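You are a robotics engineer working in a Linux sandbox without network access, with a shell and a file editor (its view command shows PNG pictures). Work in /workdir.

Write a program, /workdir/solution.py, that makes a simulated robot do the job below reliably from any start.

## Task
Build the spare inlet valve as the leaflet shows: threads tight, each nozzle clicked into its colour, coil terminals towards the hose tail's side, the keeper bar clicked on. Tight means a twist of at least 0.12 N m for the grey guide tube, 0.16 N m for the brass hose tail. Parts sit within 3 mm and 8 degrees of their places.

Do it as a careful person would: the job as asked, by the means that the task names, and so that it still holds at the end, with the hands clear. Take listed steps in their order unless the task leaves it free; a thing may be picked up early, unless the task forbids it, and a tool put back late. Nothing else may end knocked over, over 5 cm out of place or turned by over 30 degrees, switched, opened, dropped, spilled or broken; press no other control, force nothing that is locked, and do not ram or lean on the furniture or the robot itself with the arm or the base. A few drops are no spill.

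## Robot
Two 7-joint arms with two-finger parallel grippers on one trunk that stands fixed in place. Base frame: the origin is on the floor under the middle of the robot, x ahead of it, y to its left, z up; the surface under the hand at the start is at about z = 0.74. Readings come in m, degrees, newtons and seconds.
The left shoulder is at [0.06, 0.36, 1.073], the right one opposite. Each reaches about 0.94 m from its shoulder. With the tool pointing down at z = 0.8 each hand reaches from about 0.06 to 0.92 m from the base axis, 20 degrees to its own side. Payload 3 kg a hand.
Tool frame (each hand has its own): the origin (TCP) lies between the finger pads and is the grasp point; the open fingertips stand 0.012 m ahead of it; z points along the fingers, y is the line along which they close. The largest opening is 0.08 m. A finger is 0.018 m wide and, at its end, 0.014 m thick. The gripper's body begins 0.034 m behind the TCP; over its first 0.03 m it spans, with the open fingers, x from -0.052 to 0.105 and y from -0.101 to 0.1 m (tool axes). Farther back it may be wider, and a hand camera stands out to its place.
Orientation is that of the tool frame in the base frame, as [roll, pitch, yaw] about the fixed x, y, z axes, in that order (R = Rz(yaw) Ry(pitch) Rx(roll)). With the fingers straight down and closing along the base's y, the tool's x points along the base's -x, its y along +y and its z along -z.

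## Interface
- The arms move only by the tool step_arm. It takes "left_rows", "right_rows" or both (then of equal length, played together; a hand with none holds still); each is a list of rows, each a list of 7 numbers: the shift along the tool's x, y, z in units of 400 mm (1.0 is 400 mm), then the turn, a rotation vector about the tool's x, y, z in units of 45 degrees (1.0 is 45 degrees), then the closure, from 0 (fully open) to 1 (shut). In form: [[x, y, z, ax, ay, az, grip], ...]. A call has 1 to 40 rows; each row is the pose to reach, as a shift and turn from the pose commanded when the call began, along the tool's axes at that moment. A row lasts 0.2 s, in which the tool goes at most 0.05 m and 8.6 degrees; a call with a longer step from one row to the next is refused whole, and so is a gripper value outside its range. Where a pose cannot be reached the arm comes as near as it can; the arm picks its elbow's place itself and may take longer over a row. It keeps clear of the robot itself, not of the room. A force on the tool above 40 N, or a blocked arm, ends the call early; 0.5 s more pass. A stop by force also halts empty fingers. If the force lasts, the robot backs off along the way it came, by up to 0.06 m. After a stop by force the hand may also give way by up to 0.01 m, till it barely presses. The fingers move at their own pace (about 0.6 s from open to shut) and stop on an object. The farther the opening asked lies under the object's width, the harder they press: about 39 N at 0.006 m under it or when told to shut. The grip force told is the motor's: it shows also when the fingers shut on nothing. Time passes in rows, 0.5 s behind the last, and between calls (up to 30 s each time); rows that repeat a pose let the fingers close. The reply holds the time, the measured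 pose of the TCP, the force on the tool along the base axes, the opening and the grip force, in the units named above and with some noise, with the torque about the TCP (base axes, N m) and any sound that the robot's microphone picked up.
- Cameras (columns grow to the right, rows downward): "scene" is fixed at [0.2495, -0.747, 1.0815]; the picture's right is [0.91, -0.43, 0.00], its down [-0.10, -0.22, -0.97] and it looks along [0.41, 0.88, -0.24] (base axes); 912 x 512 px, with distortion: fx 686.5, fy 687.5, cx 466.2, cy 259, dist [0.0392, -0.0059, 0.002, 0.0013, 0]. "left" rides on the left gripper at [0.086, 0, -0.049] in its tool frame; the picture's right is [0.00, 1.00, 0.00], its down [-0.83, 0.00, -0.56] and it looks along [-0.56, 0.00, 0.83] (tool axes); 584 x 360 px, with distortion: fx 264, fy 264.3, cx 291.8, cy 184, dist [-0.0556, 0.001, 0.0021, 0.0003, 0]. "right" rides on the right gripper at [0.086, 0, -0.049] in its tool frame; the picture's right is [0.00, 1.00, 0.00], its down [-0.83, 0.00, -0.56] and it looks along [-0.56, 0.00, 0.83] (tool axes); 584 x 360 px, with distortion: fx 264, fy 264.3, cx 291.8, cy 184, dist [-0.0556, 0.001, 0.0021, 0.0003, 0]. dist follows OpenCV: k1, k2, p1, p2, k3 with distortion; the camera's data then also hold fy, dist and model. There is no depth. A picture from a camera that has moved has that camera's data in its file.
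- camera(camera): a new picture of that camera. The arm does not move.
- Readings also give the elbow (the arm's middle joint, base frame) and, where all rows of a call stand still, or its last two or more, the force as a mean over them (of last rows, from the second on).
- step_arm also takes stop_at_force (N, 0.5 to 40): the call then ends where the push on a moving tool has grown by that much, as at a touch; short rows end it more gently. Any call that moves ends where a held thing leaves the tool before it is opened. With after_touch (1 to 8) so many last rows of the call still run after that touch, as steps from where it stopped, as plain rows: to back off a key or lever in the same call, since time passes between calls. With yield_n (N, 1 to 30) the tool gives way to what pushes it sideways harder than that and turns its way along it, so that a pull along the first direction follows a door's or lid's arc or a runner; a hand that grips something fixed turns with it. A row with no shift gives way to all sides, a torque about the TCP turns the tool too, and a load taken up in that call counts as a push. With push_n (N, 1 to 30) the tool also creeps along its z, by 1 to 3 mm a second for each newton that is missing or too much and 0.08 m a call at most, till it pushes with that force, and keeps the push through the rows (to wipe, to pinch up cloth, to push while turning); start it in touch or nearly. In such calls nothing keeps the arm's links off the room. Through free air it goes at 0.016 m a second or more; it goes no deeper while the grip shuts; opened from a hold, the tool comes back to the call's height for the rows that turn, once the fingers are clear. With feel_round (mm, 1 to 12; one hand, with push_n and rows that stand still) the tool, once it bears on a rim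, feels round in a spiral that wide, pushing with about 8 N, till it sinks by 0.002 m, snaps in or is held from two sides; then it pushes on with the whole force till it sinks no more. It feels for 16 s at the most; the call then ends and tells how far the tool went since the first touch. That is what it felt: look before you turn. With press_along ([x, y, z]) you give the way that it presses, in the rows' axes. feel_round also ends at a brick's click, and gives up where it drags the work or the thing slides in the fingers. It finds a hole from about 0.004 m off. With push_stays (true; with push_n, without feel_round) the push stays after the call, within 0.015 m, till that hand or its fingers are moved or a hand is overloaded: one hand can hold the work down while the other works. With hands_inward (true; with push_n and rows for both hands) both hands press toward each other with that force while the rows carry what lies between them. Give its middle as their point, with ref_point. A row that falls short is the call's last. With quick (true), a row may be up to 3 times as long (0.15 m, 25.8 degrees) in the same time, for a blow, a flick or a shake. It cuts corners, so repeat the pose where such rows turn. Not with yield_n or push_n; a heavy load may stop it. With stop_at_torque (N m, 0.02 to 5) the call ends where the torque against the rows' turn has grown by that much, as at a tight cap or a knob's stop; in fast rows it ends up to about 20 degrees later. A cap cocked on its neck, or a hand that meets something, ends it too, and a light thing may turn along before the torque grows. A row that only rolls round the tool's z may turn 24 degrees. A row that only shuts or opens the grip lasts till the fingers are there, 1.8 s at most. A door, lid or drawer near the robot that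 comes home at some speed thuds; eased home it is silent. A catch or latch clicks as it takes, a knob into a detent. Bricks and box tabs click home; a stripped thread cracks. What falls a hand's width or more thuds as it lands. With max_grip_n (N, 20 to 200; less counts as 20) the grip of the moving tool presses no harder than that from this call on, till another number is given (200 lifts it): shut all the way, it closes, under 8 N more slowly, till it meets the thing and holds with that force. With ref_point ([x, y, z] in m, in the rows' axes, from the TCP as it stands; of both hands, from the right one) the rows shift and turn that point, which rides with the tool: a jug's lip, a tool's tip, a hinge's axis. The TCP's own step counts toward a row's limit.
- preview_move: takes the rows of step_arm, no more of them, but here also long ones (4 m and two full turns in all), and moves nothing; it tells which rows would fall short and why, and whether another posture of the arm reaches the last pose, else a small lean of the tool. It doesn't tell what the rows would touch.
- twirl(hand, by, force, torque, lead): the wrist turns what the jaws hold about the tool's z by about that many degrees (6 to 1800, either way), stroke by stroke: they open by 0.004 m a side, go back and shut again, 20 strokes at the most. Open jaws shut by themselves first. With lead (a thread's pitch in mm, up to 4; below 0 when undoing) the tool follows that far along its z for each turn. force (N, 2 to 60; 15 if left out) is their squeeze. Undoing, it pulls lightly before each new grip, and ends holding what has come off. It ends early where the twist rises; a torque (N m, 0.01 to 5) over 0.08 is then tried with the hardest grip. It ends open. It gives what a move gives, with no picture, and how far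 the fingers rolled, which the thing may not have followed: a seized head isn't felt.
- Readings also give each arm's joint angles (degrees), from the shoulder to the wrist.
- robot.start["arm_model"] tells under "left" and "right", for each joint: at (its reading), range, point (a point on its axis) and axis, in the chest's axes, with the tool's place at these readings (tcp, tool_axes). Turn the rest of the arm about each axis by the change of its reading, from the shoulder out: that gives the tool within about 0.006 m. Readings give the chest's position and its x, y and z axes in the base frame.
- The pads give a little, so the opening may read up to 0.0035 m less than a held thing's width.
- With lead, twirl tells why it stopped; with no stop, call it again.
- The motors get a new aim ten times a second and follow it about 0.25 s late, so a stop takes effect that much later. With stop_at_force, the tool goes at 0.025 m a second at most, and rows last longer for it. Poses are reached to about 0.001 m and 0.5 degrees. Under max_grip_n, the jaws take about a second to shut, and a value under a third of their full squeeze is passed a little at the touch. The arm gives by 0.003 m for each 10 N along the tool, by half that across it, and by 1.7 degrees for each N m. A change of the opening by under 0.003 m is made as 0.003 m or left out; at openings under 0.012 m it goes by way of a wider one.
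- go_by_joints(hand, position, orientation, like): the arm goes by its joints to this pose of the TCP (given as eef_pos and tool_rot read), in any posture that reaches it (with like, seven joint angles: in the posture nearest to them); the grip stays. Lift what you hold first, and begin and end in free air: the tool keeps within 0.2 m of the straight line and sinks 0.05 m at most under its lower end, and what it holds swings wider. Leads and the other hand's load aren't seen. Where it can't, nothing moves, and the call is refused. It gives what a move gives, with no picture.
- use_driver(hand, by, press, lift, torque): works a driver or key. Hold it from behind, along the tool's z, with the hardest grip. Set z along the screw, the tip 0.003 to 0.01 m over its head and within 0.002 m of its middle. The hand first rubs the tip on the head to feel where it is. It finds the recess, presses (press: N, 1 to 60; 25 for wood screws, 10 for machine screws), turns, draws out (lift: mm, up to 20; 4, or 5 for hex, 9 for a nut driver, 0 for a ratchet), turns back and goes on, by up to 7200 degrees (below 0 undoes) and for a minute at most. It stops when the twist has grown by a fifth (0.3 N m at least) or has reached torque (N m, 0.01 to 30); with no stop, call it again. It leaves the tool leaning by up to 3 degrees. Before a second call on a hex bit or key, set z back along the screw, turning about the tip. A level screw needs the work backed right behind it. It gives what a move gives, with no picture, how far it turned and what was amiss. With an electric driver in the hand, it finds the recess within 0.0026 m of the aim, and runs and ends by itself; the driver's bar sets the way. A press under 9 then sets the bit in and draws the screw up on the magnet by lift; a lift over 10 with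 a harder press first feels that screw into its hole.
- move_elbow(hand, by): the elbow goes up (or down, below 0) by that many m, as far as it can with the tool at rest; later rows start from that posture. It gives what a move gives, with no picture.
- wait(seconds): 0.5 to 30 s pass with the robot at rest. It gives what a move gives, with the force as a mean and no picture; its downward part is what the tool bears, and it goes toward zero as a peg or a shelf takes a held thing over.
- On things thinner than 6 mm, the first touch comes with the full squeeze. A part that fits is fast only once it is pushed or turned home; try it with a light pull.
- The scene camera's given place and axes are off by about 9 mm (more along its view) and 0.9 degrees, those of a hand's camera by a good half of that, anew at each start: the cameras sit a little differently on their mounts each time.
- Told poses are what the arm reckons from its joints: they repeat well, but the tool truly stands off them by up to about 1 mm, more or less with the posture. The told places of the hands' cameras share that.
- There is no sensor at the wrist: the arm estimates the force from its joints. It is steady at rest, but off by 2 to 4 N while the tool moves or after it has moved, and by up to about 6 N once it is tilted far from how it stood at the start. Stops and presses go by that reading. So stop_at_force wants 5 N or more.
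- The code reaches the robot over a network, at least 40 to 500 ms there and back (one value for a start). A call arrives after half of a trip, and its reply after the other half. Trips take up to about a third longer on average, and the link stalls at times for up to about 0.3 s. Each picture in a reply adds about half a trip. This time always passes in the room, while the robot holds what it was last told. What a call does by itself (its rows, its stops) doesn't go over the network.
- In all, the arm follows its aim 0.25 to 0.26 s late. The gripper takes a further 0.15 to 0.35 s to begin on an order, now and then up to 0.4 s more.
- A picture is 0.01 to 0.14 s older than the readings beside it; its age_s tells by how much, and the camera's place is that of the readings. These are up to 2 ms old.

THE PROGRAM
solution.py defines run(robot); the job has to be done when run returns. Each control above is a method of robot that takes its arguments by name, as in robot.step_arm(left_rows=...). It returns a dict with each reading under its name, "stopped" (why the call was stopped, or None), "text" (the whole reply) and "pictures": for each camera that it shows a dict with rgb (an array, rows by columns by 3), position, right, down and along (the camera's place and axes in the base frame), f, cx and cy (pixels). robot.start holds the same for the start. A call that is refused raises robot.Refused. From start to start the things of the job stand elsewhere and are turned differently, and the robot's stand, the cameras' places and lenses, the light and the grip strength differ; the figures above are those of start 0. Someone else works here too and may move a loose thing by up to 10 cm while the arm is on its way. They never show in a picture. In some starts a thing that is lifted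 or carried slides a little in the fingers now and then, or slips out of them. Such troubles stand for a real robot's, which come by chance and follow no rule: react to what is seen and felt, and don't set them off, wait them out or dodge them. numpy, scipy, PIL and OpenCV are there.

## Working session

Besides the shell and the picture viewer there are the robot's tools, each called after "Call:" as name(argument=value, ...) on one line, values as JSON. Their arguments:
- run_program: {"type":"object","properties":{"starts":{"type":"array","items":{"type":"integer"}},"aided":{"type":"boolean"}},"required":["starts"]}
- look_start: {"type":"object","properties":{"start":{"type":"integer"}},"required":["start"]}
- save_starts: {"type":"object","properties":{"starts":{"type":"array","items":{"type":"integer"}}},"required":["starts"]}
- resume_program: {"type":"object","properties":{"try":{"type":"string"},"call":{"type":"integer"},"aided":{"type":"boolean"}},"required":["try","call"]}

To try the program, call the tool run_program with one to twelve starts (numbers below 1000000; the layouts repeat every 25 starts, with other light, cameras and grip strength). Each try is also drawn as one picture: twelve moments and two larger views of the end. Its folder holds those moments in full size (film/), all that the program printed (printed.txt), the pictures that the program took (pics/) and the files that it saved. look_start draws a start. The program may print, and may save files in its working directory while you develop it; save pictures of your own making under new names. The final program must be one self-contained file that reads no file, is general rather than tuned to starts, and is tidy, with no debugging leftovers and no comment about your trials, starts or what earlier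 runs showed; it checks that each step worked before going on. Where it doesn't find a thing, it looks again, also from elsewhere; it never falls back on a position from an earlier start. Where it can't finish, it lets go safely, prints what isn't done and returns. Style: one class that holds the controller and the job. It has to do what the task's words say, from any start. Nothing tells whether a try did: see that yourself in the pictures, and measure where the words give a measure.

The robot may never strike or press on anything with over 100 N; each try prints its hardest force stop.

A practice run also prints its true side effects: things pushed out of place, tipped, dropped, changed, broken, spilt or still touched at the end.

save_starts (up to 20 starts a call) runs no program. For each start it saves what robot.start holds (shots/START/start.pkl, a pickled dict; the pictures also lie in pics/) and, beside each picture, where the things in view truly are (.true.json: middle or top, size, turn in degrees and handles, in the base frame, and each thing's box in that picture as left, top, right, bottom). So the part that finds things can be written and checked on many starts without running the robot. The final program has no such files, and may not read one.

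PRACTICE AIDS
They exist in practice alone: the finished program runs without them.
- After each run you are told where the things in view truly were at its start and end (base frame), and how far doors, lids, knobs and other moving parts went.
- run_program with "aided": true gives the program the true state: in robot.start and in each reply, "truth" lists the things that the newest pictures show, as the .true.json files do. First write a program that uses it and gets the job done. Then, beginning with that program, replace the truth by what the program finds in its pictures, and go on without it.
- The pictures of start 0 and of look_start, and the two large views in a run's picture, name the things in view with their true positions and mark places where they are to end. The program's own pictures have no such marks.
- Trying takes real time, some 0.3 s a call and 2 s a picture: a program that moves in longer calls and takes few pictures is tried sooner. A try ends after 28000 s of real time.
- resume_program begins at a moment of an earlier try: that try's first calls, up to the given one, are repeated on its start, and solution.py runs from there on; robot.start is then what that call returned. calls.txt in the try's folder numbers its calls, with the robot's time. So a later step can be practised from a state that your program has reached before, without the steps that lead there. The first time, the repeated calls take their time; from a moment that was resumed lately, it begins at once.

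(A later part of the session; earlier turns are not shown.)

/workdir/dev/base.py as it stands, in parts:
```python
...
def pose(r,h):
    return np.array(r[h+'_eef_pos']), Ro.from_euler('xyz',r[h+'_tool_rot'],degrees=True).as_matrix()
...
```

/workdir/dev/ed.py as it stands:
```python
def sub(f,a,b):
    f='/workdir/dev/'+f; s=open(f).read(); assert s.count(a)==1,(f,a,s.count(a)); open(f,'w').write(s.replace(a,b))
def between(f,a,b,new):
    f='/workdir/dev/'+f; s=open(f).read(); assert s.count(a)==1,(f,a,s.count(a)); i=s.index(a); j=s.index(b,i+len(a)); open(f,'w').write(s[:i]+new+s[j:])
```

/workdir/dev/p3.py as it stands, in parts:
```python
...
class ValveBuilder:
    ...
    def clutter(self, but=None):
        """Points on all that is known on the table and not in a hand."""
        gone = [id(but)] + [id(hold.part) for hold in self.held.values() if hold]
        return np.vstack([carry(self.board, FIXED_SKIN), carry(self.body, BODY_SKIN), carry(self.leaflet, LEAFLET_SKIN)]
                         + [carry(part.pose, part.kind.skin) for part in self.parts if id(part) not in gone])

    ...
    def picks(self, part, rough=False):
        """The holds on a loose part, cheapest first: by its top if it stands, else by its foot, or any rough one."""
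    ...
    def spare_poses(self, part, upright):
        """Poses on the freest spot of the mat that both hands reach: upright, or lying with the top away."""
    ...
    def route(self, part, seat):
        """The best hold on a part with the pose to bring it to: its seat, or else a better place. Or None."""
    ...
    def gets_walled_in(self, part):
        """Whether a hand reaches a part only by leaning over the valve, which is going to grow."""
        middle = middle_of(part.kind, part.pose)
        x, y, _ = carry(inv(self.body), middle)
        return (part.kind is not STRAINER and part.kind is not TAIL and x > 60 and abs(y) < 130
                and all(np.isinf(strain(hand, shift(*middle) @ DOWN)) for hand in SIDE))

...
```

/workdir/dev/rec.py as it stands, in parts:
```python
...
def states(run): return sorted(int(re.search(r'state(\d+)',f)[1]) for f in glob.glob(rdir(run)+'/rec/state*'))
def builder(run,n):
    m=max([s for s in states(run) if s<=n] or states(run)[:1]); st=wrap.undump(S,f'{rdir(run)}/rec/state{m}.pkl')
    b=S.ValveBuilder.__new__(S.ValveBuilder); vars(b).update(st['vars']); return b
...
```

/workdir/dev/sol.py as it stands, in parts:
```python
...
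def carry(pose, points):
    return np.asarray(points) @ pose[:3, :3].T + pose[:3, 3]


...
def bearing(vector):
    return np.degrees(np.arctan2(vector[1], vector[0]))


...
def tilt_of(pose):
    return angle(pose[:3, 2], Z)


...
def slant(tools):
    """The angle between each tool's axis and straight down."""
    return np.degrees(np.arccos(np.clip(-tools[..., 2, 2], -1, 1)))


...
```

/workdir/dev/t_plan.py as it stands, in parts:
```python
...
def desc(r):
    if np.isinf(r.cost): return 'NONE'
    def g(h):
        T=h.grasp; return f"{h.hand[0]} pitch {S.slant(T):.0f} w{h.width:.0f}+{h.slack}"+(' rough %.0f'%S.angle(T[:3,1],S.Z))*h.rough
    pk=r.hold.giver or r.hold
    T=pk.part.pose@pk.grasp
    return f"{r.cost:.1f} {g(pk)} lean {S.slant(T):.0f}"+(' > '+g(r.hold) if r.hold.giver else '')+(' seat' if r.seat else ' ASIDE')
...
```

View /workdir/tmp/a.png

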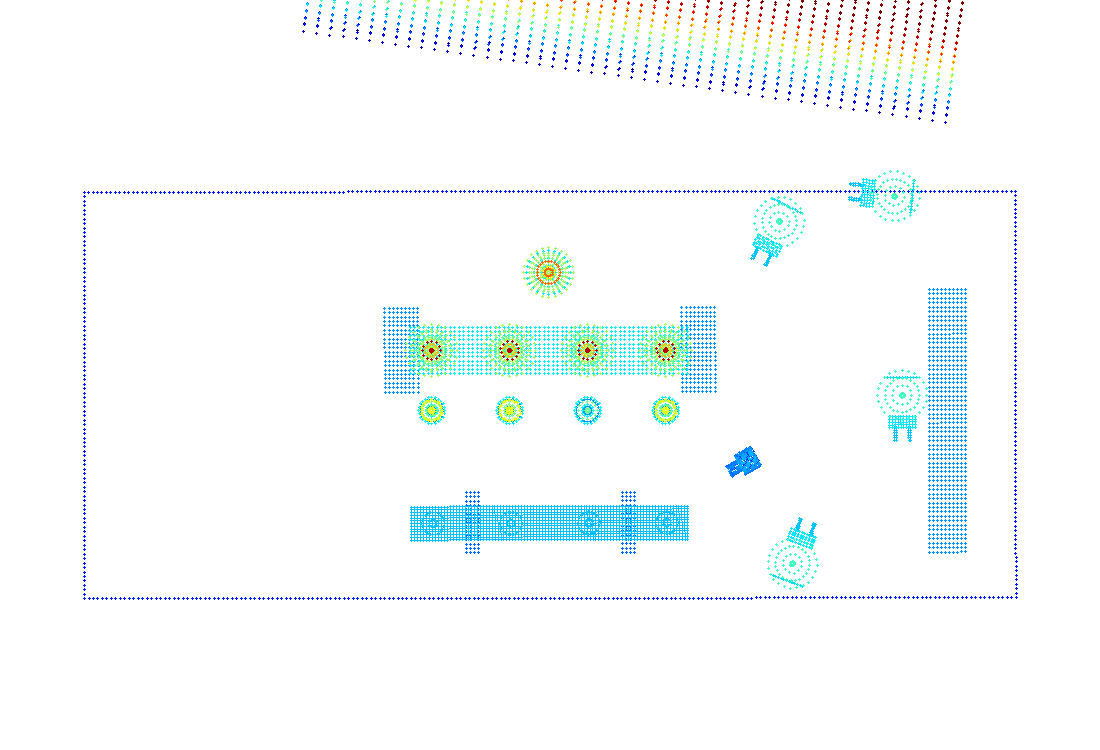

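```bash
cd /workdir/dev; python - <<'EOF'
from ed import *
between('p3.py','    def spare_poses(self, part, upright):','        if upright:','''    def spare_poses(self, part, upright):
        """Poses on the freest other spot of the mat that both hands reach: upright, or lying with the top away."""
        spots = carry(self.board, [(x, y, 0) for x in range(-125, 80, 10) for y in range(-270, 280, 10)])
        points = self.clutter(part)
        free, roomy = (KDTree(points[points[:, 2] > self.board[2, 3] + height, :2]).query(spots[:, :2])[0]
                       for height in (1, 32))
        reach = np.hypot(spots[:, 0] - SHOULDER[0], abs(spots[:, 1]) + SHOULDER[1])
        way = norm(spots - part.pose[:3, 3], axis=1)
        spot = spots[np.argmax(np.minimum(free, 32 + part.kind.size) + np.minimum(roomy, 125) / 3
                               - np.maximum(reach - 760, 0) - (reach + way) / 80 - 30 * np.exp(-way / 40))]
''')
EOF
cp t_x.py t_top.py; cat > t_x.py <<'EOF'
from t_top import *
for run in('016_start5','017_start30','026_start55'):
    b=builder(run,states(run)[0])
    if not hasattr(b,'board'): b.board=b.body
    p=[p for p in b.parts if p.kind is S.TUBE and b.gets_walled_in(p)][0]
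    print(run,b.board[:2,3],S.carry(S.inv(b.board),p.pose[:3,3]),S.tilt_of(p.pose),S.bearing(p.pose[:3,2]),'leaf',(S.inv(b.board)@b.leaflet)[:3,3],S.bearing(b.leaflet[:3,1])-90)
    t0=time.time(); H=b.picks(p,True); print(time.time()-t0,[(h.hand,round(h.cost,1),S.slant(p.pose@h.grasp).round(),round(h.width),h.slack) for h in H[:4]]); print(desc(b.route(p,None)))
cv2.imwrite('/workdir/tmp/a.png',top(b)[:520,250:900])
EOF
python t_x.py 2>&1 | sed 's/np.float..//g'
```

```text
016_start5 [758.2  10.1] [130.   48.1   6.4] 86.30463578787956 -155.42614060423986 leaf [196.6 -59.3 -10.9] 8.017549141515175
4.319393157958984 [('left', (14.2), (20.0), 13, 10), ('left', (15.2), (16.0), 12, 10), ('left', (16.1), (20.0), 13, 10), ('left', (16.2), (24.0), 13, 10)]
26.2 l pitch 67 w13+10 rough 87 lean 20 ASIDE
017_start30 [758.1  10.1] [130.8  49.2   7.9] 91.9033033724007 -152.02748461338044 leaf [196.2 -60.1 -10.9] 7.978903682124582
3.7672572135925293 [('left', (18.3), (34.0), 38, 10), ('left', (18.7), (36.0), 38, 10), ('left', (18.8), (32.0), 37, 10), ('left', (18.9), (37.0), 38, 10)]
30.3 l pitch 69 w38+10 rough 64 lean 34 ASIDE
Traceback (most recent call last):
  File "/workdir/dev/t_x.py", line 5, in <module>
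    p=[p for p in b.parts if p.kind is S.TUBE and b.gets_walled_in(p)][0]
      ~~~~~~~~~~~~~~~~~~~~~~~~~~~~~~~~~~~~~~~~~~~~~~~~~~~~~~~~~~~~~~~~^^^
IndexError: list index out of range
```

View /workdir/tmp/a.png

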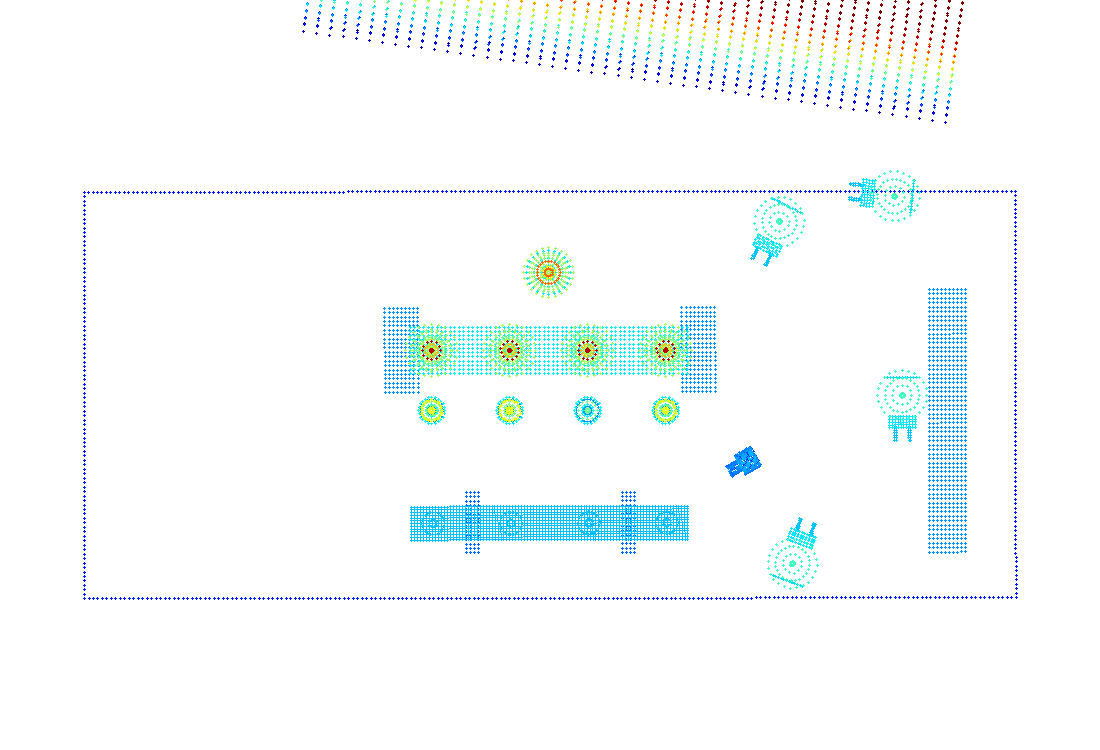

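```bash
cd /workdir; wc -l dev/p1.py dev/p2.py dev/p3.py; ls runs | tail -30
```

```text
  798 dev/p1.py
  213 dev/p2.py
  804 dev/p3.py
 1815 total
019_start9
020_start12
020_start13
020_start14
020_start29
020_start31
020_start33
021_start8
022_start33
022_start8
023_start33
023_start8
024_start15
024_start16
024_start17
024_start37
024_start56
024_start58
025_start32
025_start41
025_start50
025_start51
025_start52
025_start53
026_start34
026_start36
026_start54
026_start55
026_start60
026_start77
```

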